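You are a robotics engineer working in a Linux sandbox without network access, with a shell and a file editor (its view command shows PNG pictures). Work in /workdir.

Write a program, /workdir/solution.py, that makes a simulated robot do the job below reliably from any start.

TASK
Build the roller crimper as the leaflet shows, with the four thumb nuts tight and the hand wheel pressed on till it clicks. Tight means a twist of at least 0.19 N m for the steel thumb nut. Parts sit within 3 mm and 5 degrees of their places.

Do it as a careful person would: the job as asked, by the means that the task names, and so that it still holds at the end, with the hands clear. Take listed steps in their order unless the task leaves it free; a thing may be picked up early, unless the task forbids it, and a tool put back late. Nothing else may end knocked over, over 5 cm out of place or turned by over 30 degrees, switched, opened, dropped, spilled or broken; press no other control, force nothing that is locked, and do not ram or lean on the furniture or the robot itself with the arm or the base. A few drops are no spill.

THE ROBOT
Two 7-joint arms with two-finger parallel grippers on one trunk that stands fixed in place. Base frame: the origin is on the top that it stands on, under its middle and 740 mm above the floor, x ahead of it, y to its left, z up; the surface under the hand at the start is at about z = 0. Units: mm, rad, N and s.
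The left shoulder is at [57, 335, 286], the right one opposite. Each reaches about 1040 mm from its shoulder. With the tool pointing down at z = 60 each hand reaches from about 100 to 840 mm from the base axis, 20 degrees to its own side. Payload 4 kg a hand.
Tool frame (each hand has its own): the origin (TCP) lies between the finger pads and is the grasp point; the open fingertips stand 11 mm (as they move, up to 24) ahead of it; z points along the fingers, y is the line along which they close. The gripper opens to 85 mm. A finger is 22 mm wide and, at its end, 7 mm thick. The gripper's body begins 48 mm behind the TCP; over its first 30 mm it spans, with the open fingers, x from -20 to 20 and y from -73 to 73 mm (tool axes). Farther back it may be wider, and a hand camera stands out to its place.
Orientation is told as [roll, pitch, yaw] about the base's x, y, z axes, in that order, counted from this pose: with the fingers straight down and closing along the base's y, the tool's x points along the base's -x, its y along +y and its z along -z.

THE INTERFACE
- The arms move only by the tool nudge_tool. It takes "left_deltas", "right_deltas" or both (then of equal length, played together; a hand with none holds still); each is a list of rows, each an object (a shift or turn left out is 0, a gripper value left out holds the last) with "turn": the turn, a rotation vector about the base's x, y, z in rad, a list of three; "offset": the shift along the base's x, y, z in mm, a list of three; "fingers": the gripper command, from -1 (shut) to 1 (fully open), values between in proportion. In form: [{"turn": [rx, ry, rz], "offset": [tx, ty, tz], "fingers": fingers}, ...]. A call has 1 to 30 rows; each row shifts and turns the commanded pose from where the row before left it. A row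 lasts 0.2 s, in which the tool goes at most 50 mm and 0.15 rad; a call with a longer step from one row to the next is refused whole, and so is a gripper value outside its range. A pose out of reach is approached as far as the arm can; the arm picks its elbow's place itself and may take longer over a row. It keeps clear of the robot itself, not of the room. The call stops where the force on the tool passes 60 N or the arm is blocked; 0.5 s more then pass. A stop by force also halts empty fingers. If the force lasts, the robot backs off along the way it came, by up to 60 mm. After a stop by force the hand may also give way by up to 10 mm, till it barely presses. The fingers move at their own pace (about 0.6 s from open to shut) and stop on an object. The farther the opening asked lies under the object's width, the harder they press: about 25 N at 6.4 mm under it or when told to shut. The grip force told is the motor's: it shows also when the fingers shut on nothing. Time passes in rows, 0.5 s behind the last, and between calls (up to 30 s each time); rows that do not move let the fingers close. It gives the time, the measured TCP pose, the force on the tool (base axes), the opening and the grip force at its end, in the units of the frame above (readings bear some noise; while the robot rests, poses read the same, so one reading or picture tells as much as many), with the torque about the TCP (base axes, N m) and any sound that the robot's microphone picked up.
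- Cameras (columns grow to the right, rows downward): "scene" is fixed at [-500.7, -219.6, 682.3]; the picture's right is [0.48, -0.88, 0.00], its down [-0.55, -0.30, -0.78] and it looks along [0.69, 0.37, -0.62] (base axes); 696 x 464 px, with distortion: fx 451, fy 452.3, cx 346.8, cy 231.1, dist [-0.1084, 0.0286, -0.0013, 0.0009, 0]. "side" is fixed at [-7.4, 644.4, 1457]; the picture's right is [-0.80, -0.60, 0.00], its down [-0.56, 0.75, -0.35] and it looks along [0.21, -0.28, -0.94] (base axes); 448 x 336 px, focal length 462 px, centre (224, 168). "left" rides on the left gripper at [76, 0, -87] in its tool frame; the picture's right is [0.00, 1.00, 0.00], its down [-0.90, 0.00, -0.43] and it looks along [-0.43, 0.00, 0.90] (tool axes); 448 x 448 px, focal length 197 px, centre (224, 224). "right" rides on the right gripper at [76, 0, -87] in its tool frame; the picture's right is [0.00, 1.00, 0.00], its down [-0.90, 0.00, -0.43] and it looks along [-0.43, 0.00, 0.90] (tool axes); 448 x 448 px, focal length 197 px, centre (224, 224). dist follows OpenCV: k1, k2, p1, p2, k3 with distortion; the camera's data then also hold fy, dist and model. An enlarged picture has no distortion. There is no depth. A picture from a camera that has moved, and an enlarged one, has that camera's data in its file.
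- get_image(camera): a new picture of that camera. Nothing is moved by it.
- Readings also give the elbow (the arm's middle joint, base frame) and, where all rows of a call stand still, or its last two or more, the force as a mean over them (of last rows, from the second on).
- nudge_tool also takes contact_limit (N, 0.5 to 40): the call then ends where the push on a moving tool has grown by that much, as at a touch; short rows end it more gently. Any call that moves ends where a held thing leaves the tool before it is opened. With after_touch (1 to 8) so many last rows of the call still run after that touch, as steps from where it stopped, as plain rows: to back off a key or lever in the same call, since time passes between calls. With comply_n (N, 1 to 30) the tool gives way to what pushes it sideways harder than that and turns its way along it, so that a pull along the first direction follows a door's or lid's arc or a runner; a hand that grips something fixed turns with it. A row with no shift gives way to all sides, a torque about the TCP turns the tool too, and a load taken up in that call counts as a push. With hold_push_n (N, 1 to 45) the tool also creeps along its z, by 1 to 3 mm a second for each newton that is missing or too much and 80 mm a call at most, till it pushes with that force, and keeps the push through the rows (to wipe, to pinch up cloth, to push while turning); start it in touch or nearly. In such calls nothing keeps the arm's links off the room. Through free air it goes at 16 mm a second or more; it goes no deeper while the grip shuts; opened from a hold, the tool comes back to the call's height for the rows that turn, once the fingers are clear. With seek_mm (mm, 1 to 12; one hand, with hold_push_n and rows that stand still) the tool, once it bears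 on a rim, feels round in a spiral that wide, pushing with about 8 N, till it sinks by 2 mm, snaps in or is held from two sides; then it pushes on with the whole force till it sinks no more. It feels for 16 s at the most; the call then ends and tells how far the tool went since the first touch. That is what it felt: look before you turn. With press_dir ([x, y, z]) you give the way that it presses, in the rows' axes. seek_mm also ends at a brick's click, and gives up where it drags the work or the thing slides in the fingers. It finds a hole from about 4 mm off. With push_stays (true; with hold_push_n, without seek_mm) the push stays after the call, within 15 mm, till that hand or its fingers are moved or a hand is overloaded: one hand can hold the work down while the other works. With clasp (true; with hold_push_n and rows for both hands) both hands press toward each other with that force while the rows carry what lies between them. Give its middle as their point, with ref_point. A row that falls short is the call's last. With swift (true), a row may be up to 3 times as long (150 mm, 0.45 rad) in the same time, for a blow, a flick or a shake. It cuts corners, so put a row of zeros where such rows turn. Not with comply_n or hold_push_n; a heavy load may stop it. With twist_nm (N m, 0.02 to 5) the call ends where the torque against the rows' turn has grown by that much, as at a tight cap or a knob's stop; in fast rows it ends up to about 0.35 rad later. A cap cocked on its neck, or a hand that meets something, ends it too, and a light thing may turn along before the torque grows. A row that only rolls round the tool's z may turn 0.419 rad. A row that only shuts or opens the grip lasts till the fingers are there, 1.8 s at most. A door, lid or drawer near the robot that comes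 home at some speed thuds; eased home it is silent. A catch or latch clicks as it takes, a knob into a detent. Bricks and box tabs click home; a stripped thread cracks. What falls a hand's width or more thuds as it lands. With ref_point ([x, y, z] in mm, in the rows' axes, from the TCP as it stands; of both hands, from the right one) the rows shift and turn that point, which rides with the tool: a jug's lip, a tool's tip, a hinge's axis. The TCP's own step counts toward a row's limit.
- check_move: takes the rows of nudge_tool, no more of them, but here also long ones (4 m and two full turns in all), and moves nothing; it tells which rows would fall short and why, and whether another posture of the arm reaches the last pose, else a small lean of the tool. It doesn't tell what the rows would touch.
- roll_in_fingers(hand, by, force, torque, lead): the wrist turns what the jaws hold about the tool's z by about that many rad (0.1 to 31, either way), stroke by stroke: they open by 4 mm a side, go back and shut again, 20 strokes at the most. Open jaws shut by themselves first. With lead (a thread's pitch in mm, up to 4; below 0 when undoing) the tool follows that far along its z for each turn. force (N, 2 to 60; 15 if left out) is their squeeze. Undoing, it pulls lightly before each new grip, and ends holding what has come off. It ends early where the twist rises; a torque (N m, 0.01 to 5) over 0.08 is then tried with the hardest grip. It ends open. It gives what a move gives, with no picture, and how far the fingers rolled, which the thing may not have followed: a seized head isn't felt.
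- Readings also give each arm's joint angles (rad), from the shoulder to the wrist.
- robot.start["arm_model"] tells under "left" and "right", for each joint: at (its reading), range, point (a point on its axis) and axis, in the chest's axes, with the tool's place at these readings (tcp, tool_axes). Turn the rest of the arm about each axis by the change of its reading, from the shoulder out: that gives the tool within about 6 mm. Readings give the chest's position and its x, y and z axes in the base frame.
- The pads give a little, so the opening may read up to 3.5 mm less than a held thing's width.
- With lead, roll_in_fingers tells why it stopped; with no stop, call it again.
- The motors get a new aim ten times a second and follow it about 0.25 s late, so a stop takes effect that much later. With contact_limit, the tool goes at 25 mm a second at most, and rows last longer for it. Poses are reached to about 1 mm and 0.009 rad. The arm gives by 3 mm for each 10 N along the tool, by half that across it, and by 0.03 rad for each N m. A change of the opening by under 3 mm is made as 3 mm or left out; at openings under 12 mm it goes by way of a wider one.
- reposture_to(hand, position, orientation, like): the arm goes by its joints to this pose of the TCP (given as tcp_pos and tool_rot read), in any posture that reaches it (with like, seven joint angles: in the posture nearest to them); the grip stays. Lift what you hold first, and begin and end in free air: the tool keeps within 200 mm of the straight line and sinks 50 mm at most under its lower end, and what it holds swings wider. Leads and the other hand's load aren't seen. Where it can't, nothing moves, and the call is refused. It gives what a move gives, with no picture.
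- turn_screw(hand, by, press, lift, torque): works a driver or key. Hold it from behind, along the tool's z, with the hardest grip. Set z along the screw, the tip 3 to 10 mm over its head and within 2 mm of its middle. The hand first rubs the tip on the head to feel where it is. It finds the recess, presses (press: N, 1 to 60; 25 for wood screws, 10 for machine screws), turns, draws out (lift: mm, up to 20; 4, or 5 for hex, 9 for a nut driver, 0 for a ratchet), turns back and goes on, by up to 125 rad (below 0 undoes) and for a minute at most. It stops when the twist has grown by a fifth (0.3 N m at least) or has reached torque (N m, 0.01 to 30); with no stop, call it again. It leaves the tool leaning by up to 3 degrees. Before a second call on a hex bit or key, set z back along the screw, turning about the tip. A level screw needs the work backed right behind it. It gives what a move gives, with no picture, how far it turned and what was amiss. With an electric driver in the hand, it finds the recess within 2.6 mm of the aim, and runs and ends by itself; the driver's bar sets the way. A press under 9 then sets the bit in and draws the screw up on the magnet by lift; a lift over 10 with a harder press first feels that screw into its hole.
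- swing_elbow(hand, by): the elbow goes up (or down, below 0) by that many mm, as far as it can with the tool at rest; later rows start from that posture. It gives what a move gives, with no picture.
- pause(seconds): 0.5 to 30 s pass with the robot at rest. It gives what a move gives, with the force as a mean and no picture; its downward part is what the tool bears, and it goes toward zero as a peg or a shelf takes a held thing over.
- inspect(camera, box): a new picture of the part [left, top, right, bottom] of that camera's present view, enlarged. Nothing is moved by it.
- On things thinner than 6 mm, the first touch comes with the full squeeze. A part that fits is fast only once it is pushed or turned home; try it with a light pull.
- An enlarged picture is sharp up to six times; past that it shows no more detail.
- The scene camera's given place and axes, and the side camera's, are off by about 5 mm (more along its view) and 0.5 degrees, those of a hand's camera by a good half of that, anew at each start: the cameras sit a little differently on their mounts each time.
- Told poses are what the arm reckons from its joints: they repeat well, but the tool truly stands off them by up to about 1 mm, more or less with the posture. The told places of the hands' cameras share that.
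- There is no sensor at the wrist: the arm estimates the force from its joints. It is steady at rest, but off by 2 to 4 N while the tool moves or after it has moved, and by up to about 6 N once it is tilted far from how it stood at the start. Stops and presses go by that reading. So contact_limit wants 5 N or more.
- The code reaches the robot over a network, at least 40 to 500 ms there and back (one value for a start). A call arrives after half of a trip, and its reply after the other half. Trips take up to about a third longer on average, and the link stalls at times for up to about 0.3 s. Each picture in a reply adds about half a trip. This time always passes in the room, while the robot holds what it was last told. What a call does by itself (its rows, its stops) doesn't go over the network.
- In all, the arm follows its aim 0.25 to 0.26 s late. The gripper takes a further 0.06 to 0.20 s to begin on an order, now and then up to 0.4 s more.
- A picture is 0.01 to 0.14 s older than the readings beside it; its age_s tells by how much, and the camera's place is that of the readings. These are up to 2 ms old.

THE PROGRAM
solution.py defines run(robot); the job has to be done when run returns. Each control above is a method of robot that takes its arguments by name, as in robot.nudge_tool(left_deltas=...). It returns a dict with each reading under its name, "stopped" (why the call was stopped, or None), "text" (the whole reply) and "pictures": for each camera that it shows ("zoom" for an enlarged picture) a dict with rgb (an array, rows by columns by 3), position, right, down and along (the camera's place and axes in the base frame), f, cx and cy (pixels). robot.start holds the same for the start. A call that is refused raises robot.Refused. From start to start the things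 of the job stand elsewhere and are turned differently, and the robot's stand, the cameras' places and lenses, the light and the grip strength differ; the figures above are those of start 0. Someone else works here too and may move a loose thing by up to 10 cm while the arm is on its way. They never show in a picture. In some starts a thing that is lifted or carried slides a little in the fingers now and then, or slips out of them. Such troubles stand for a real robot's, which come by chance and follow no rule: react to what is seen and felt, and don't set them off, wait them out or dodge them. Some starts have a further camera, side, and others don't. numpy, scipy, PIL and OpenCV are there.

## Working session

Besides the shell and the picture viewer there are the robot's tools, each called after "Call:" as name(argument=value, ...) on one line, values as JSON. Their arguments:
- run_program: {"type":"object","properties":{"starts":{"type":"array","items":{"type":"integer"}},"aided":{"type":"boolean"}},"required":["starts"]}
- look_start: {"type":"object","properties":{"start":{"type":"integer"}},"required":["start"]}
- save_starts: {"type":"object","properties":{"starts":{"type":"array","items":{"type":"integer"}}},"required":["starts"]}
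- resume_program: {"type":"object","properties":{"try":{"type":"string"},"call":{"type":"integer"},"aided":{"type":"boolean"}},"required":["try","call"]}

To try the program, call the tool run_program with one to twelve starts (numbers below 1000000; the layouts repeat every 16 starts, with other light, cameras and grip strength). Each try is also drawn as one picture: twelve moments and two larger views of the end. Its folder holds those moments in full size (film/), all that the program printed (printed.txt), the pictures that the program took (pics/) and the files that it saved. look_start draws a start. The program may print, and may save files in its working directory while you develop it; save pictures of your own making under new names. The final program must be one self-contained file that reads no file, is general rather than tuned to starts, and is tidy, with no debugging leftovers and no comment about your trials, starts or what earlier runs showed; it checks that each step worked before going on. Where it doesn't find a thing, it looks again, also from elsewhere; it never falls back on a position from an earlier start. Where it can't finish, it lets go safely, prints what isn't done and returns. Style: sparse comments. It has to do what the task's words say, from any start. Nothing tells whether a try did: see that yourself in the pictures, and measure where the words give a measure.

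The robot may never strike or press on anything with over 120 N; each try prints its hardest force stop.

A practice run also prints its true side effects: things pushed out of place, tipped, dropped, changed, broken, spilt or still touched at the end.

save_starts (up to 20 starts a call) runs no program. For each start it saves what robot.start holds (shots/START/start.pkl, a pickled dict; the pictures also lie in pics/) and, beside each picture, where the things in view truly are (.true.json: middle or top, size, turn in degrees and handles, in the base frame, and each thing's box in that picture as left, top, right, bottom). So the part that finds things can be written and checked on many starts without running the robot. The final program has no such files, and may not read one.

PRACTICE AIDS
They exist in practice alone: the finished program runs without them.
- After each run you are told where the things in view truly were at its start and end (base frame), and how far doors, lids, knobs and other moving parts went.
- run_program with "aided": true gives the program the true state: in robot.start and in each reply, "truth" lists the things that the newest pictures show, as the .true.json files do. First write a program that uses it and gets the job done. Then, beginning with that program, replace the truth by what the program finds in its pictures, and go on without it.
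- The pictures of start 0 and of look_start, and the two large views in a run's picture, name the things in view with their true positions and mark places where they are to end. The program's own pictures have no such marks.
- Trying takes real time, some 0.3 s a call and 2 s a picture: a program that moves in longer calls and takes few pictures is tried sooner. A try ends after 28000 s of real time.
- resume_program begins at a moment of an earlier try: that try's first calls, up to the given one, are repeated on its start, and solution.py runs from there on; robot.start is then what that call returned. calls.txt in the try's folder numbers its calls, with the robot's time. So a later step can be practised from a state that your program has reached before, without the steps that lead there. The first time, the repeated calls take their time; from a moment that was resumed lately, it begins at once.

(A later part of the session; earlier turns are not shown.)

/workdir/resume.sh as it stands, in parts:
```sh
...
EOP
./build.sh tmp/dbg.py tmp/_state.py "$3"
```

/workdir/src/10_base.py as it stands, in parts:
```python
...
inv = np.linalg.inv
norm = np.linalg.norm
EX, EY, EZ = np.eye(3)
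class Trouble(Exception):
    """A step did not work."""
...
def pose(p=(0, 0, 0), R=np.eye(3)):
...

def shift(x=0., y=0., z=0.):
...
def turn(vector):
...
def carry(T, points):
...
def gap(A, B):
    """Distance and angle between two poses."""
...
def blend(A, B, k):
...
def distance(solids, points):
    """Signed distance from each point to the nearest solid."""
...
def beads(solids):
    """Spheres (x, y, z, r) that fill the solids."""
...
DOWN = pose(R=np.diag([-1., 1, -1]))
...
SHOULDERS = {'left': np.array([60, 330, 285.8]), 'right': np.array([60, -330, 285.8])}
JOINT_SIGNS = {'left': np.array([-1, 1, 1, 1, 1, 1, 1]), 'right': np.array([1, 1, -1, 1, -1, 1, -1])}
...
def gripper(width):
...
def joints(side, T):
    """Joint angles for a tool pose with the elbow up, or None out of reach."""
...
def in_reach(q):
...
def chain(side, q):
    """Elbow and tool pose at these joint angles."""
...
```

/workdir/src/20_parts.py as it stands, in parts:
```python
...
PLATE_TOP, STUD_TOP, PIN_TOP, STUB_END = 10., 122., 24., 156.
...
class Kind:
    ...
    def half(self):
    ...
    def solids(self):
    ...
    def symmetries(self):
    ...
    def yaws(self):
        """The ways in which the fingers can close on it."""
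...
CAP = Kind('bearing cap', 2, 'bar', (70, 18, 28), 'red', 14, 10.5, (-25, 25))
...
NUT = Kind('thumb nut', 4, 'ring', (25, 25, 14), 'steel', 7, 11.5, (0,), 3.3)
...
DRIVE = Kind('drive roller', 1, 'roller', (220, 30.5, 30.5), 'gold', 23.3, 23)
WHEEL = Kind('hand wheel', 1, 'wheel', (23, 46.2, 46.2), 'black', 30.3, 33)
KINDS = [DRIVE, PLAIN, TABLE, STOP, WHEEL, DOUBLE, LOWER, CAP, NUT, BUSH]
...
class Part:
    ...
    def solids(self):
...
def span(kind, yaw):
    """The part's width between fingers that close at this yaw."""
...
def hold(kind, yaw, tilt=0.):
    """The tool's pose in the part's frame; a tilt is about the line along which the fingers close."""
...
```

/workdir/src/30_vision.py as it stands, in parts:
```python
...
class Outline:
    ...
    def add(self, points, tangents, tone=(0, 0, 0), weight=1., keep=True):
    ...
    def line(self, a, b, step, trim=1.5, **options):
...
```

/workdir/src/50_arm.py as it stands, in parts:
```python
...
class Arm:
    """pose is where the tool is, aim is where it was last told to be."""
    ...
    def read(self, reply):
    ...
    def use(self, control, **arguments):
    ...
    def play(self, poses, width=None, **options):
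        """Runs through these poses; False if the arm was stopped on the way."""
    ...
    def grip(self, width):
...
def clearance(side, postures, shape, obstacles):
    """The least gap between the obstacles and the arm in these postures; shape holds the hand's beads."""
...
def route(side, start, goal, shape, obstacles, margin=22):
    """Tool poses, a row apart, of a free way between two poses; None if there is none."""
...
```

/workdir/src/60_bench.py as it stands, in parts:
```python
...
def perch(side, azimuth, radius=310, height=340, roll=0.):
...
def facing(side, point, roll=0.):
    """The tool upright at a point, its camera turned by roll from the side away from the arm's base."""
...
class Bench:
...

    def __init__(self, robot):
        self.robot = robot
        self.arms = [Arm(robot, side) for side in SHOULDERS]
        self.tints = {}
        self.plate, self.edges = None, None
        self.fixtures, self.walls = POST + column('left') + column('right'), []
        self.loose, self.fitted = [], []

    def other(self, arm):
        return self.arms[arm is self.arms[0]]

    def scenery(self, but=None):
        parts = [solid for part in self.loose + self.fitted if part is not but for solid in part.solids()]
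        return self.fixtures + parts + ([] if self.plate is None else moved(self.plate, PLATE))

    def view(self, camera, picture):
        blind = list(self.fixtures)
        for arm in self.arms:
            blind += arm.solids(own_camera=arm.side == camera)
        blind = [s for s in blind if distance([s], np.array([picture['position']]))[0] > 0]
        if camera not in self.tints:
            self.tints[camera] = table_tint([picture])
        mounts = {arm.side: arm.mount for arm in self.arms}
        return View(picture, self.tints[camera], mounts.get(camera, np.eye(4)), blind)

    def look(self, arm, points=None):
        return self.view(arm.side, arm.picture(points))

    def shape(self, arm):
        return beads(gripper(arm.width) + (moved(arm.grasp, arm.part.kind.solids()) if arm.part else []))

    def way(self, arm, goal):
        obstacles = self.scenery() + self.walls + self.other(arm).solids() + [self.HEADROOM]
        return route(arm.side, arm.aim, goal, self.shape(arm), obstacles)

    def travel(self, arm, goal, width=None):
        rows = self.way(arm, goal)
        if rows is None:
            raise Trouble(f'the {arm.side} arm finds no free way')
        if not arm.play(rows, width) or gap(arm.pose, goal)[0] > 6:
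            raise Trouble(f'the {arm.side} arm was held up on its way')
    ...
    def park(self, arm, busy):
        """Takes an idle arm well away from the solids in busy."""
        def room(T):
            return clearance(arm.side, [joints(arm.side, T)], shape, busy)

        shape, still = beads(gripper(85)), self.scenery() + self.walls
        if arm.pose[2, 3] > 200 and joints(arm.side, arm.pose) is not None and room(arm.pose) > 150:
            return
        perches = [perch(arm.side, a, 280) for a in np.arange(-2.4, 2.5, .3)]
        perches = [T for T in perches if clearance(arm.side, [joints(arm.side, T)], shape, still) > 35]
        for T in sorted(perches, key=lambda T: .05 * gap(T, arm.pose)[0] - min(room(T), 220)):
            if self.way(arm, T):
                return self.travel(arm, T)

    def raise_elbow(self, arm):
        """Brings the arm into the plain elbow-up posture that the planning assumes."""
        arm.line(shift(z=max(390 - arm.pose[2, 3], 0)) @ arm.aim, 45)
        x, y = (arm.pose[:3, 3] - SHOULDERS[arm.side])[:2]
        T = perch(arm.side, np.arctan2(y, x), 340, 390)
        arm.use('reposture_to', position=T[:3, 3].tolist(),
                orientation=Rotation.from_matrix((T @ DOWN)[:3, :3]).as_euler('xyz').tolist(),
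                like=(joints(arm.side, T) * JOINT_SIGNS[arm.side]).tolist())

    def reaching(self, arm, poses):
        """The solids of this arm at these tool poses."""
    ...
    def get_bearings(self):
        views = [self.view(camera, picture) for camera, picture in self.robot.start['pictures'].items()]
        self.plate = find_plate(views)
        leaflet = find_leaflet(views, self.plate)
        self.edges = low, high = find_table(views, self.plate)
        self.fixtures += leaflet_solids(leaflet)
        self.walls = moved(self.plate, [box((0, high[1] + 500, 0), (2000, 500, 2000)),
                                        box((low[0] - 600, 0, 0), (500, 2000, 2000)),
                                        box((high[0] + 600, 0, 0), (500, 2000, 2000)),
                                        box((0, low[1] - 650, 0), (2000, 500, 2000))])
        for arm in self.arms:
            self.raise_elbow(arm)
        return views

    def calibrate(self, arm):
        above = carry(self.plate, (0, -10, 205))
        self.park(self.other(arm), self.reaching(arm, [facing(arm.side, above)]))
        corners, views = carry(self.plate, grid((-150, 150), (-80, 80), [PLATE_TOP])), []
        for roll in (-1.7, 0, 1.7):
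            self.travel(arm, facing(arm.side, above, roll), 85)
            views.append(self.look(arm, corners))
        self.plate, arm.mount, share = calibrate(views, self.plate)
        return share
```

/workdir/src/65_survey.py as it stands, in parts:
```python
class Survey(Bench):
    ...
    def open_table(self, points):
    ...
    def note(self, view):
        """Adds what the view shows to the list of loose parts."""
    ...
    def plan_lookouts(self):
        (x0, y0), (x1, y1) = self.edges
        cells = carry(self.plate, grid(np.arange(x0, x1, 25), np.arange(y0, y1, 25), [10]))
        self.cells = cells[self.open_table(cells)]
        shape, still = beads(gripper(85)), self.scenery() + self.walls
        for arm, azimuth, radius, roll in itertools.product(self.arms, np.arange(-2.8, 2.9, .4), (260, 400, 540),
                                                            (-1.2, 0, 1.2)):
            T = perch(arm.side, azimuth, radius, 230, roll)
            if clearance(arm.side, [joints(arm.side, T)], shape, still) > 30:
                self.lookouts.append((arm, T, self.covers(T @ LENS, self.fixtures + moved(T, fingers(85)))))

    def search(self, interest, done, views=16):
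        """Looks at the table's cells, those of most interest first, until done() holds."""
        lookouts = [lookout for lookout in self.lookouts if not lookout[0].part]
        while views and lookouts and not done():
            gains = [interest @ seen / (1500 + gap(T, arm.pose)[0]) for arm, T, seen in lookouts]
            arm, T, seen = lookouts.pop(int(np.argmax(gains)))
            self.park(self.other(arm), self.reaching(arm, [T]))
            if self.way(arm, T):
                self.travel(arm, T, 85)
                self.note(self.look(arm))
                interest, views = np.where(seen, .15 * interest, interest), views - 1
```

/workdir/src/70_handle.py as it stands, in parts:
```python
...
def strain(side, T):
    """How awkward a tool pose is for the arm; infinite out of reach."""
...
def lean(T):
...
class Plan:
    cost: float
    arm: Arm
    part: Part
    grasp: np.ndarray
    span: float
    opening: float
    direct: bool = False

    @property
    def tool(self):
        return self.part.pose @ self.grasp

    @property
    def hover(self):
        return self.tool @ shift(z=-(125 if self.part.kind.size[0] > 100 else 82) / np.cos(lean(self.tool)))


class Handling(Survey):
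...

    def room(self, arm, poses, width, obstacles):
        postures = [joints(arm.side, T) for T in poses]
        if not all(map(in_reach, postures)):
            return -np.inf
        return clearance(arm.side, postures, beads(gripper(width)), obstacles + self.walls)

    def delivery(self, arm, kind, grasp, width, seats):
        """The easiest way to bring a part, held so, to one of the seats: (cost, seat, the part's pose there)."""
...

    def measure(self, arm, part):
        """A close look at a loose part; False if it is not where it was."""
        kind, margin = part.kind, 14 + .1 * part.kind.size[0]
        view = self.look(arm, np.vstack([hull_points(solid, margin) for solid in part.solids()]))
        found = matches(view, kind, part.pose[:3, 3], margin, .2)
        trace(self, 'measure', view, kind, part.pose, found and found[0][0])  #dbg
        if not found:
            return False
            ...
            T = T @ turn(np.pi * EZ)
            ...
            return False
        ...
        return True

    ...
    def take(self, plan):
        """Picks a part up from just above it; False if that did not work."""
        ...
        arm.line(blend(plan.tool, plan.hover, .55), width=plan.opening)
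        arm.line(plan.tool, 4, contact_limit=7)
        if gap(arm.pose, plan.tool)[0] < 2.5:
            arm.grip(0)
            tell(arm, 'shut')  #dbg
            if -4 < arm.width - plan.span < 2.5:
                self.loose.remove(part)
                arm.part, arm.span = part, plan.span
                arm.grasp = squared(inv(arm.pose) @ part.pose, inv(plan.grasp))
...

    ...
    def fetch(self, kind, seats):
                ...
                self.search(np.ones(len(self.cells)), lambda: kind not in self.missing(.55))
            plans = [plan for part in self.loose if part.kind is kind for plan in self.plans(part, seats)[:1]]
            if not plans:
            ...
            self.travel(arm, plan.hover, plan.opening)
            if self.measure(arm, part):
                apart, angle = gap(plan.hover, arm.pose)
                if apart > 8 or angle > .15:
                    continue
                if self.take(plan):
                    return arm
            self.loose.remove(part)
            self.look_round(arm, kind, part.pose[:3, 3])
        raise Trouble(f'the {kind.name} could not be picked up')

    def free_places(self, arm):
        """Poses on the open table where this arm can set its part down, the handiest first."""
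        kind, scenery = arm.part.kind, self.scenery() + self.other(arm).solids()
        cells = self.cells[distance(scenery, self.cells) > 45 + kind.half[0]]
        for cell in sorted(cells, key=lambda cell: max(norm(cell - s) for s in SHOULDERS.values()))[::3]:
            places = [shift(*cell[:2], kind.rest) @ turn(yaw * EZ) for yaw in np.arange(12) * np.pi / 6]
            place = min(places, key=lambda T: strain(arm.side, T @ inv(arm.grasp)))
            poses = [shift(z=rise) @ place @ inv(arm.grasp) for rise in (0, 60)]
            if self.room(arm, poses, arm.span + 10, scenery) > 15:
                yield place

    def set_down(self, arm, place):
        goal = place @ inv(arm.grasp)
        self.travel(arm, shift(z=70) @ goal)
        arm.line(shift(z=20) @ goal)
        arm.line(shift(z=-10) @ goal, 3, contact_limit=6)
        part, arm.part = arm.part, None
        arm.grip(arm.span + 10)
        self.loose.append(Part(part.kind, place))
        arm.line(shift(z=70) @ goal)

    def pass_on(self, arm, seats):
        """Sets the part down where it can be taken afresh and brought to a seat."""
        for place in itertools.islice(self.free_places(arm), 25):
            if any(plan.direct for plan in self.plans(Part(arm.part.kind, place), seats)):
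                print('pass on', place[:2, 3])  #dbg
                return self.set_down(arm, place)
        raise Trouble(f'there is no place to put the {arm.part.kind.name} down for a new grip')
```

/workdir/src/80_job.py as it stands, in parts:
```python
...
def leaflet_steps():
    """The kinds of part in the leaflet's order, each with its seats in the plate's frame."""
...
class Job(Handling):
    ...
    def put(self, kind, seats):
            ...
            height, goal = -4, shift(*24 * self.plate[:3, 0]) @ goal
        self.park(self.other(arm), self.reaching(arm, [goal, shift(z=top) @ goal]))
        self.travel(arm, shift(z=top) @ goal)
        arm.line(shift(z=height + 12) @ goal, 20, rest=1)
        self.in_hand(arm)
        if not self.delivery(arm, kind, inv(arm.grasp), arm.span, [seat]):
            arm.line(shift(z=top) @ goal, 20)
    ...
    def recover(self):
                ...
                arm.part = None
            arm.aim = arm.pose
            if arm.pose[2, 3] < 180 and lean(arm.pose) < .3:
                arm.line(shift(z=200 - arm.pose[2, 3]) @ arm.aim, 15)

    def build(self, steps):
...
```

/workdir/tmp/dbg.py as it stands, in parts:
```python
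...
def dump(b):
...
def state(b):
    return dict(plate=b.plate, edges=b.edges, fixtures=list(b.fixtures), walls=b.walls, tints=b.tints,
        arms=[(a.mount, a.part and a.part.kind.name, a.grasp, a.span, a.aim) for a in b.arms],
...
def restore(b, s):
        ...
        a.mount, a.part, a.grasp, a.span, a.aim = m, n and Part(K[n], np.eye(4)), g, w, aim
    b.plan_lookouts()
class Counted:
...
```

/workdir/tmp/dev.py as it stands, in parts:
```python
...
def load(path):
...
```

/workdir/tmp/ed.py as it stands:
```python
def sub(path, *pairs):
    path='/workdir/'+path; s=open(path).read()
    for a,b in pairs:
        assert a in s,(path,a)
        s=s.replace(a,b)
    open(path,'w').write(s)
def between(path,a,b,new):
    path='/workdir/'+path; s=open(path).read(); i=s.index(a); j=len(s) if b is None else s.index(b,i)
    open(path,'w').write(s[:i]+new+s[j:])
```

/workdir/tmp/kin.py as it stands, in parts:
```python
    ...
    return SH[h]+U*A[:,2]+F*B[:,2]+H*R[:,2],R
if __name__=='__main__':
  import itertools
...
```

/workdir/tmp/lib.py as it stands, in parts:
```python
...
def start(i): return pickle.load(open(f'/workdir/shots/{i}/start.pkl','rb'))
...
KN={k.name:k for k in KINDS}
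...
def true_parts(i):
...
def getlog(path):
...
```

Call:
resume_program(try="020_start1", call=151)

```text
start 1: the program ran to its end; ended at 291 s after 2 calls; force stops 0; side effects: none; picture: runs/022_start1/film.png
truly, at the start (base frame, mm): lower bearing block middle [493.0, 192.0, 13.0], turned -171.0 degrees; lower bearing block middle [487.0, -26.0, 13.0], turned -2.0 degrees; plain roller middle [364.0, 346.0, 23.0], turned -86.0 degrees; double bearing block middle [160.0, -135.0, 15.0], turned 165.0 degrees; double bearing block middle [173.0, 96.0, 15.0], turned 105.0 degrees; drive roller middle [432.0, 420.0, 23.0], turned -87.0 degrees; bearing cap middle [95.0, -236.0, 14.0], turned 163.0 degrees; bearing cap middle [412.0, -176.0, 14.0], turned 1.0 degrees; spring bush middle [410.0, -81.0, 8.0], turned 32.0 degrees; spring bush middle [221.0, -267.0, 8.0], turned 122.0 degrees; spring bush middle [491.0, 61.0, 8.0], turned 50.0 degrees; spring bush middle [508.0, -356.0, 8.0], turned 9.0 degrees; feed table middle [349.0, 525.0, 20.0], turned 179.0 degrees; depth stop middle [487.0, 658.0, 26.0], turned 18.0 degrees; steel thumb nut middle [310.0, -255.0, 7.0], turned 159.0 degrees; steel thumb nut middle [432.0, -382.0, 7.0], turned -37.0 degrees
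truly, at the end (base frame, mm): lower bearing block middle [368.0, 27.0, 23.0], turned 90.0 degrees; lower bearing block middle [368.0, 272.0, 23.0], turned 90.0 degrees; plain roller middle [368.0, 148.0, 35.0], turned 180.0 degrees; double bearing block middle [368.0, 272.0, 51.0], turned -90.0 degrees; double bearing block middle [369.0, 27.0, 51.0], turned 90.0 degrees; drive roller middle [369.0, 138.0, 65.0], turned -180.0 degrees; bearing cap middle [95.0, -236.0, 14.0], turned 163.0 degrees; bearing cap middle [369.0, 272.0, 80.0], turned 90.0 degrees; spring bush middle [410.0, -81.0, 8.0], turned 32.0 degrees; spring bush middle [221.0, -267.0, 8.0], turned 122.0 degrees; spring bush middle [491.0, 61.0, 8.0], turned 50.0 degrees; spring bush middle [508.0, -356.0, 8.0], turned 9.0 degrees; feed table middle [349.0, 525.0, 20.0], turned 179.0 degrees; depth stop middle [487.0, 658.0, 26.0], turned 18.0 degrees; steel thumb nut middle [310.0, -255.0, 7.0], turned 159.0 degrees; steel thumb nut middle [432.0, -382.0, 7.0], turned -37.0 degrees
0.002, -2.846]
left_wrist_force: [-0.6, 1.2, 0.6]
left_ft_torque: [0.01, -0.1, 0.11]
left_grip_width: 32.3
left_grip_force: 0.1
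left_joint angles: [0.435, -0.112, 0.667, 1.838, 0.066, 1.395, -0.077]
left_elbow: [24.1, 353.9, 703.9]
right_tcp_pos: [95.9, -230.4, 41.7]
right_tool_rot: [-0.002, -0.6, -1.866]
right_wrist_force: [0.9, 0.6, 2.0]
right_ft_torque: [0.14, 0.14, -0.21]
right_grip_width: 32.3
right_grip_force: 0.1
right_joint angles: [1.216, 0.688, -0.044, 2.41, 0.059, 0.644, -0.042]
right_elbow: [158.1, -81.1, 611.0]
right joints allow a turn about the tool's z of: [2.793, -4.887]
chest position: [-0.2, 0.1, 285.8]
chest axes: [[1.0, 0.0, 0.0], [0.0, 1.0, 0.0], [0.0, 0.0, 1.0]]
   still [ 1.22  0.69  0.04  2.41 -0.06  0.64  0.04] 290.0 err [ 0.  -0.2 -0.1] [ 1.  0. -1.] z 41.6 F [0.8 0.6 2.2] w 32.3  
   still [ 1.22  0.69  0.04  2.41 -0.06  0.64  0.04] 291.3 err [-0.1 -0.2 -0.1] [-1.  1. -1.] z 41.6 F [0.8 0.6 2.2] w 32.3  
{'left': {'at': [0.30159, 0.48258, 0.84736, 1.49453, -0.36652, 1.32959, -2.56389], 'range': [[-3.05433, 3.05433], [-2.19911, 2.19911], [-3.05433, 3.05433], [0.03491, 2.53073], [-3.05433, 3.05433], [-2.04204, 2.04204], [-3.05433, 3.05433]], 'point': [[60.0, 330.0, -128.3], [61.6, 335.1, 0.0], [156.7, 312.2, 186.4], [252.7, 277.9, 370.5], [425.2, 383.0, 318.5], [511.5, 438.9, 293.2], [511.6, 438.7, 125.8]], 'axis': [[0.0, 0.0, -1.0], [0.297, 0.9549, 0.0], [0.4431, -0.1378, 0.8858], [-0.4373, 0.8293, 0.3478], [0.8141, 0.5294, -0.2388], [-0.5452, 0.8383, -0.0003], [0.0002, -0.0003, -1.0]], 'slides': [False, False, False, False, False, False, False], 'tcp': [511.7, 438.7, -16.3], 'tool_axes': [[-1.0, 0.0011, -0.0002], [0.0011, 1.0, -0.0003], [0.0002, -0.0003, -1.0]]}, 'right': {'at': [0.57648, 0.26616, -0.19007, 1.4872, 0.05079, 1.39068, 2.37278], 'range': [[-3.05433, 3.05433], [-2.19911, 2.19911], [-3.05433, 3.05433], [0.03491, 2.53073], [-3.05433, 3.05433], [-2.04204, 2.04204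], [-3.05433, 3.05433]], 'point': [[60.0, -330.0, -128.3], [62.9, -334.5, 0.0], [112.8, -309.7, 203.0], [154.8, -274.9, 406.3], [297.9, -127.6, 369.7], [372.7, -55.0, 351.0], [372.8, -54.6, 183.5]], 'axis': [[0.0, 0.0, 1.0], [-0.5451, 0.8384, 0.0], [-0.2206, -0.1434, -0.9648], [-0.6881, 0.7239, 0.0497], [-0.7073, -0.6844, 0.1769], [-0.6954, 0.7186, -0.0002], [-0.0017, -0.0014, 1.0]], 'slides': [False, False, False, False, False, False, False], 'tcp': [373.1, -54.4, 41.5], 'tool_axes': [[-1.0, -0.0002, -0.0017], [-0.0002, 1.0, 0.0014], [0.0017, 0.0014, -1.0]]}}
```

```bash
cd /workdir && cat > tmp/t8.py <<'EOF'
exec(open('/workdir/tmp/lib.py').read())
L=getlog('runs/020_start1'); T=L[45]['T']
for yaw in (0,np.pi): print((T@hold(CAP,yaw,-.6))[:3,3], joints('right',T@hold(CAP,yaw,-.6)))
m=start(1)['arm_model']['right']; print([j['range'] for j in (m['joints'] if isinstance(m,dict) and 'joints' in m else m)])
EOF
python3 tmp/t8.py
```

```text
[  93.78 -240.03   43.72] None
[  97.   -229.62   43.72] [ 1.25  0.68  0.    2.41 -0.02  0.65 -0.  ]Traceback (most recent call last):
  File "/workdir/tmp/t8.py", line 4, in <module>
    m=start(1)['arm_model']['right']; print([j['range'] for j in (m['joints'] if isinstance(m,dict) and 'joints' in m else m)])
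                                             ~^^^^^^^^^
TypeError: string indices must be integers, not 'str'
```

```bash
cd /workdir && python3 - <<'EOF'
exec(open('tmp/ed.py').read())
between('src/60_bench.py',"    def way(self","    def raise_elbow(",'''    def way(self, arm, goal, alone=False):
        obstacles = self.scenery() + self.walls + [self.HEADROOM] + ([] if alone else self.other(arm).solids())
        return route(arm.side, arm.aim, goal, self.shape(arm), obstacles)

    def follow(self, arm, rows, width=None):
        if not arm.play(rows, width) or gap(arm.pose, rows[-1])[0] > 8:
            raise Trouble(f'the {arm.side} arm was held up on its way')
        if norm(arm.elbow - chain(arm.side, joints(arm.side, rows[-1]))[0]) > 80:
            arm.use('swing_elbow', by=150)

    def travel(self, arm, goal, width=None, then=()):
        """Goes to a pose by a free way; the other arm makes room for that and for the poses in then."""
        rows = self.way(arm, goal, alone=True)
        if rows:
            self.park(self.other(arm), self.reaching(arm, [*rows[::4], goal, *then]))
            rows = self.way(arm, goal)
        if not rows:
            raise Trouble(f'the {arm.side} arm finds no free way')
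        self.follow(arm, rows, width)

    def park(self, arm, busy):
        """Takes an idle arm well away from the solids in busy."""
        def room(T):
            return clearance(arm.side, [joints(arm.side, T)], shape, busy)

        shape = beads(gripper(85))
        here = room(arm.pose) if joints(arm.side, arm.pose) is not None else 0
        if here < 110:
            options = [(.05 * gap(T, arm.pose)[0] - min(room(T), 200), T) for T in self.perches[arm.side]]
            for _, T in sorted(options, key=lambda option: option[0])[:6]:
                rows = room(T) > here + 10 and self.way(arm, T)
                if rows:
                    return self.follow(arm, rows)

''')
sub('src/60_bench.py',("        self.loose, self.fitted = [], []\n","        self.loose, self.fitted = [], []\n        self.perches = {}\n"),
("""            self.raise_elbow(arm)
""","""            self.raise_elbow(arm)
            perches = [perch(arm.side, a, radius) for a in np.arange(-2.7, 2.8, .3) for radius in (280, 460)]
            self.perches[arm.side] = [T for T in perches if self.room(arm, [T], 85, self.scenery()) > 35]
"""),
("        self.park(self.other(arm), self.reaching(arm, [facing(arm.side, above)]))\n",""),
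("    def way(self",'''    def room(self, arm, poses, width, obstacles):
        postures = [joints(arm.side, T) for T in poses]
        if not all(map(in_reach, postures)):
            return -np.inf
        return clearance(arm.side, postures, beads(gripper(width)), obstacles + self.walls)

    def way(self'''))
between('src/65_survey.py',"            self.park(self.other(arm)","                self.travel(arm, T, 85)","            if self.way(arm, T, alone=True):\n")
sub('src/65_survey.py',("        shape, still = beads(gripper(85)), self.scenery() + self.walls\n",""),("clearance(arm.side, [joints(arm.side, T)], shape, still) > 30","self.room(arm, [T], 85, self.scenery()) > 30"))
between('src/70_handle.py',"    def room(self","    def measure(",'''    def __init__(self, robot):
        super().__init__(robot)
        self.mishaps = []

    def delivery(self, arm, kind, grasp, width, seats, least=.3):
        """The easiest way to bring a part, held so, to one of the seats: (cost, seat, spin) or None."""
        options, least = [], least + 4.5 * (kind is WHEEL)
        for seat, spin in itertools.product(seats, kind.symmetries()):
            T = self.plate @ seat @ spin @ grasp
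            cost = strain(arm.side, T) + 3 * lean(T)
            if kind is NUT:
                cost += strain(arm.side, facing(arm.side, T[:3, 3]))
            if cost < np.inf and lean(T) < .65:
                options.append((cost, seat, spin, T))
        for cost, seat, spin, T in sorted(options, key=lambda option: option[0])[:12]:
            poses = [shift(z=rise) @ T for rise in (0, 20, 45, STUD_TOP + 45 - seat[2, 3])]
            if self.room(arm, poses, width + 6, self.scenery()) > least:
                return cost, seat, spin
        return None

    def plan(self, part, seats):
        """The best way to pick a part up, or None; one that cannot go straight to a seat costs more."""
        kind, options, best = part.kind, [], None
        for arm, yaw, tilt in itertools.product(self.arms, kind.yaws(), (0, .2, -.2, .4, -.4, .6, -.6, .8, -.8)):
            plan = Plan(0, arm, part, hold(kind, yaw, tilt), span(kind, yaw))
            plan.cost = strain(arm.side, plan.tool) + 3 * abs(tilt) + 2 * (plan.span > 60)
            if plan.cost + strain(arm.side, plan.hover) < np.inf:
                apart = [gap(T, plan.hover) for side, T in self.mishaps if side == arm.side]
                plan.cost += 4 * sum(mm < 30 and angle < .3 for mm, angle in apart)
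                options.append(plan)
        others = self.scenery(but=part)
        for plan in sorted(options, key=lambda plan: plan.cost):
            if best and plan.cost > best.cost:
                break
            poses = [blend(plan.tool, plan.hover, k) for k in (0, .2, .5, 1)]
            if self.room(plan.arm, poses, plan.span, self.fixtures) < 10:
                continue
            for spare in (14, 8):
                plan.opening = min(plan.span + spare, 85)
                room = self.room(plan.arm, poses, plan.opening, others)
                if room > 6:
                    break
            spheres = beads(gripper(plan.opening))
            if room < 2 or (carry(plan.tool, spheres[:, :3])[:, 2] - spheres[:, 3]).min() < 1:
                continue
            direct = plan.span < 60 and self.delivery(plan.arm, kind, plan.grasp, plan.span, seats)
            plan.cost += .3 * max(9 - room, 0) + (direct[0] if direct else 6)
            plan.direct = bool(direct)
            if (direct or kind.form in ('bar', 'ring')) and (not best or plan.cost < best.cost):
                best = plan
        return best

''')
sub('src/70_handle.py',("    opening: float\n","    opening: float = 85\n"),
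("""        arm.line(plan.tool, 4, contact_limit=7)
        if gap(arm.pose, plan.tool)[0] < 2.5:
""","""        arm.aim = arm.pose
        arm.line(plan.tool, 4, contact_limit=7)
        if gap(arm.pose, plan.tool)[0] < 3:
"""))
between('src/70_handle.py',"            plans = [plan for part in self.loose","            if self.measure(arm, part):",'''            plans = list(filter(None, (self.plan(part, seats) for part in self.loose if part.kind is kind)))
            if not plans:
                self.loose = [part for part in self.loose if part.kind is not kind]
                raise Trouble(f'no {kind.name} is found within reach')
            plan = min(plans, key=lambda plan: plan.cost - 5 * min(plan.part.score, .8))
            arm, part = plan.arm, plan.part
            print('plan', kind.name, arm.side, part.pose[:2, 3].round(), round(plan.cost, 2), round(lean(plan.tool), 2), plan.opening, plan.direct)  #dbg
            self.mishaps.append((arm.side, plan.hover))
            self.travel(arm, plan.hover, plan.opening, [plan.tool])
''')
between('src/70_handle.py',"                apart, angle = gap(plan.hover, arm.pose)","            self.loose.remove(part)\n            self.look_round",'''                apart, angle = gap(plan.hover, arm.pose)
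                if apart > 8 or angle > .15:
                    self.mishaps.pop()
                    continue
                if self.take(plan):
                    self.mishaps.pop()
                    return arm
''')
between('src/70_handle.py',"    def free_places(",None,'''    def free_places(self, arm):
        """Poses on the open table where this arm can set its part down, those handiest for both arms first."""
        def awkward(cell):
            return max(abs(norm((cell - shoulder)[:2]) - 400) for shoulder in SHOULDERS.values())

        kind, scenery = arm.part.kind, self.scenery()
        cells = self.cells[distance(scenery, self.cells) > 22 + kind.half[0]]
        cells = cells[distance(self.fixtures, cells + 90 * EZ) > 80]
        for cell in sorted(cells, key=lambda cell: awkward(cell) - min(distance(scenery, cell[None])[0], 110)):
            places = [shift(*cell[:2], kind.rest) @ turn(yaw * EZ) for yaw in np.arange(12) * np.pi / 6]
            place = min(places, key=lambda T: strain(arm.side, T @ inv(arm.grasp)))
            if self.room(arm, [shift(z=rise) @ place @ inv(arm.grasp) for rise in (0, 80)], arm.span + 10, scenery) > 12:
                yield place

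    def set_down(self, arm, place):
        goal = place @ inv(arm.grasp)
        self.travel(arm, shift(z=80) @ goal, then=[goal])
        arm.line(shift(z=20) @ goal)
        arm.line(shift(z=-10) @ goal, 3, contact_limit=6)
        part, arm.part = arm.part, None
        arm.grip(arm.span + 10)
        self.loose.append(Part(part.kind, place))
        arm.line(shift(z=80) @ goal)

    def pass_on(self, arm, seats):
        """Sets the part down where it can be taken afresh and brought to a seat."""
        for place in itertools.islice(self.free_places(arm), 0, 60, 2):
            plan = self.plan(Part(arm.part.kind, place), seats)
            if plan and plan.direct and self.way(arm, shift(z=80) @ place @ inv(arm.grasp), alone=True):
                print('pass on', place[:2, 3])  #dbg
                return self.set_down(arm, place)
        raise Trouble(f'there is no place to put the {arm.part.kind.name} down for a new grip')
''')
sub('src/80_job.py',("""        self.park(self.other(arm), self.reaching(arm, [goal, shift(z=top) @ goal]))
        self.travel(arm, shift(z=top) @ goal)
""","""        self.travel(arm, shift(z=top) @ goal, then=[goal])
"""),("arm.span, [seat]):","arm.span, [seat], -2):"))
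sub('tmp/dbg.py',("walls=b.walls,","walls=b.walls, perches=b.perches,"),("    b.plan_lookouts()","    b.perches = s['perches']; b.plan_lookouts()"))
EOF
cat > tmp/sim.py <<'EOF'
"""offline kinematic stand-in: python3 tmp/sim.py SEED start..."""
exec(open('/workdir/tmp/lib.py').read())
import os, io, contextlib
def tell(*a): pass
def trace(*a): pass
def mark(*a): pass
class Fake:
    Refused = ValueError
    def __init__(s, i):
        s.start = start(i); s.T = {}; s.w = {k: 85. for k in SHOULDERS}; s.t = 0; s.worst = {}; s.job = None; s.bad = []
        for k in SHOULDERS: s.T[k] = Arm(s, k).pose
    def reply(s):
        r = dict(stopped=None, text='', time_s=s.t)
        for k, T in s.T.items():
            q = joints(k, T); q = np.zeros(7) if q is None else q
            r.update({k+'_tcp_pos': T[:3,3], k+'_tool_rot': Rotation.from_matrix((T@DOWN)[:3,:3]).as_euler('xyz'), k+'_joint angles': q*JOINT_SIGNS[k], k+'_elbow': chain(k,q)[0], k+'_grip_width': s.w[k], k+'_wrist_force': [0,0,0]})
        return r
    def reposture_to(s, hand, position, orientation, like):
        s.T[hand] = pose(position, Rotation.from_euler('xyz', orientation).as_matrix()) @ DOWN; return s.reply()
    def nudge_tool(s, left_deltas=None, right_deltas=None, **o):
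        k = 'left' if left_deltas else 'right'; j = s.job; arm = j.arms[k == 'right']; qs = []
        for r in left_deltas or right_deltas:
            assert norm(r['offset']) <= 50 and norm(r['turn']) <= .15
            s.T[k] = pose(s.T[k][:3,3] + r['offset'], turn(r['turn'])[:3,:3] @ s.T[k][:3,:3]); s.t += .2
            if 'fingers' in r:
                s.w[k] = (r['fingers'] + 1) * 42.5
                if s.w[k] == 0:
                    p = min(j.loose, key=lambda p: gap(p.pose, s.T[k])[0]); s.w[k] = p.kind.size[0] if p.kind.form == 'bar' and abs(p.pose[:3,0] @ s.T[k][:3,1]) > .5 else p.kind.size[1]
            q = joints(k, s.T[k])
            if j.perches.get('right') is None: continue
            if not in_reach(q): s.bad.append(('reach', k, s.T[k][:3,3].round().tolist()))
            else: qs.append(q)
        if qs:
            for name, obs in (('other', j.other(arm).solids()), ('fix', j.fixtures[:11] + j.walls)):
                c = clearance(k, qs, beads(gripper(s.w[k])), obs); s.worst[name] = min(s.worst.get(name, 999), round(c))
        return s.reply()
class SimJob(Job):
    def measure(s, arm, part): return True
    def in_hand(s, arm): return True
    def confirm(s, arm, part): return True
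    def sight_plate(s, arm): return s.plate
    def search(s, *a, **k): pass
    def insert(s, arm, target, height): arm.line(target @ inv(arm.grasp))
    def press_on(s, arm, target): arm.line(target @ inv(arm.grasp))
    def tighten(s, arm, target): arm.part = None; arm.grip(35); arm.line(facing(arm.side, arm.pose[:3,3], -1.3)); arm.line(facing(arm.side, arm.pose[:3,3], 1.4))
def world(i, seed):
    r = Fake(i); b = r.job = SimJob(r); f = f'/workdir/tmp/cache{i}.pkl'
    views = b.get_bearings()
    if not os.path.exists(f):
        for v in views: b.note(v)
        pickle.dump([(p.kind.name, p.pose, p.score) for p in b.loose], open(f, 'wb'))
    seen = [Part(KN[n], T, c) for n, T, c in pickle.load(open(f, 'rb'))]
    b.loose = true_parts(i); rng = np.random.default_rng(seed); b.plan_lookouts()
    for p in b.loose:
        if p.kind is DRIVE: p.pose = p.pose @ turn(np.pi * EZ * (p.pose[:3,0] @ b.plate[:3,0] < 0))
    def free(p): return b.open_table(p.pose[None,:3,3])[0] and (distance(b.scenery(but=p), beads(p.solids())[:,:3]) - beads(p.solids())[:,3]).min() > 14 and max(norm(p.pose[:2,3]),0) < 800
    for p in sorted(seen, key=lambda p: -p.score):
        if p.score > .5 and sum(q.kind is p.kind for q in b.loose) < p.kind.count and free(p): b.loose.append(p)
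    for kind in KINDS:
        while sum(q.kind is kind for q in b.loose) < kind.count:
            p = Part(kind, b.plate @ shift(rng.uniform(-100, 520), rng.uniform(-330, 150), kind.rest) @ turn(rng.uniform(0, 6.3) * EZ))
            if free(p): b.loose.append(p)
    if seed:
        for p in b.loose:
            old = p.pose
            for _ in range(20):
                a = rng.uniform(0, 6.3); p.pose = shift(*rng.uniform(20, 100) * np.array([np.cos(a), np.sin(a)])) @ old @ turn(rng.normal(0, .5) * EZ)
                if free(p) and rng.random() < .5: break
                p.pose = old
    return r, b
if __name__ == '__main__':
  for i in map(int, sys.argv[2:]):
    t0 = time.time(); r, b = world(i, int(sys.argv[1])); out = io.StringIO(); res = 'ok'
    with contextlib.redirect_stdout(out):
        try: b.build(leaflet_steps())
        except Trouble as e: res = 'FAIL ' + str(e)
    lines = out.getvalue().split('\n')
    print(i, res, 'time', round(time.time() - t0), 'robot', round(r.t), r.worst, r.bad[:2], 'relays', sum('pass on' in l for l in lines), 'tilts', [l.split()[-3] for l in lines if l.startswith('plan') and l.split()[-3] != '0.0'], flush=True)
    shown = set()
    for a, l in zip(lines, lines[1:]):
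        if 'Trying' in l and l not in shown: shown.add(l); print('     ', a, '|', l)
EOF
(python3 tmp/sim.py 0 0 1 2 3 4 5 6 7 > tmp/s1.txt 2>&1 &  python3 tmp/sim.py 0 8 9 10 11 12 13 14 15 > tmp/s2.txt 2>&1; wait); cat tmp/s1.txt tmp/s2.txt
```

```text
0 FAIL the thumb nut could not be fitted time 208 robot 258 {'other': 24, 'fix': 8} [] relays 1 tilts ['0.4', '0.2', '0.2', '0.4', '0.4', '0.2', '0.8', '0.8', '0.8', '0.8', '0.8', '0.8', '0.8']
      plan thumb nut right [-96.   0.] 8.46 0.8 39 False | Trying again: the right arm finds no free way.
      plan thumb nut left [-96.   0.] 8.47 0.8 39 False | Trying again: the left arm finds no free way.
1 ok time 23 robot 308 {'other': 72, 'fix': 19} [] relays 0 tilts ['0.2', '0.4', '0.2', '0.4']
2 ok time 24 robot 290 {'other': 26, 'fix': 19} [] relays 0 tilts ['0.2', '0.2', '0.2', '0.2']
3 FAIL the spring bush could not be fitted time 46 robot 198 {'other': 14, 'fix': 13} [] relays 2 tilts ['0.2', '0.2', '0.2']
      plan spring bush right [ 460. -164.] 0.03 0.0 30 True | Trying again: no spring bush is found within reach.
4 ok time 20 robot 293 {'other': 7, 'fix': 13} [] relays 0 tilts ['0.6', '0.2', '0.2']
5 ok time 19 robot 311 {'other': 27, 'fix': 15} [] relays 0 tilts ['0.2']
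6 FAIL the bearing cap could not be fitted time 99 robot 104 {'other': 16, 'fix': 15} [] relays 0 tilts ['0.4', '0.4', '0.4', '0.4', '0.4', '0.4', '0.4']
      plan bearing cap right [-118.  -45.] 9.31 0.4 84 False | Trying again: the right arm finds no free way.
7 FAIL the plain roller could not be fitted time 12 robot 35 {'other': 85, 'fix': 48} [] relays 0 tilts ['0.4']
      plan lower bearing block right [132. 245.] 9.49 0.4 84 False | Trying again: no plain roller is found within reach.
8 FAIL the spring bush could not be fitted time 42 robot 179 {'other': 92, 'fix': 22} [] relays 0 tilts ['0.2', '0.4', '0.2', '0.2', '0.6']
      plan spring bush right [ -66. -371.] 3.78 0.6 30 True | Trying again: no spring bush is found within reach.
9 ok time 51 robot 310 {'other': 14, 'fix': 21} [] relays 1 tilts ['0.2', '0.2', '0.2', '0.2', '0.4']
10 ok time 18 robot 312 {'other': 16, 'fix': 16} [] relays 0 tilts ['0.2', '0.4', '0.4']
11 ok time 26 robot 323 {'other': 6, 'fix': 9} [] relays 1 tilts ['0.6', '0.2', '0.2', '0.2', '0.2', '0.2', '0.2']
12 FAIL the drive roller could not be fitted time 11 robot 77 {'other': 101, 'fix': 37} [] relays 0 tilts []
      plan double bearing block left [ 106. -133.] 0.32 0.0 32 True | Trying again: no drive roller is found within reach.
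13 ok time 26 robot 301 {'other': -12, 'fix': 10} [] relays 1 tilts ['0.2', '0.2', '0.2', '0.2']
14 ok time 18 robot 298 {'other': 96, 'fix': 14} [] relays 0 tilts ['0.2', '0.6', '0.4']
15 ok time 23 robot 299 {'other': 22, 'fix': 11} [] relays 0 tilts ['0.4', '0.2', '0.2', '0.2']
```

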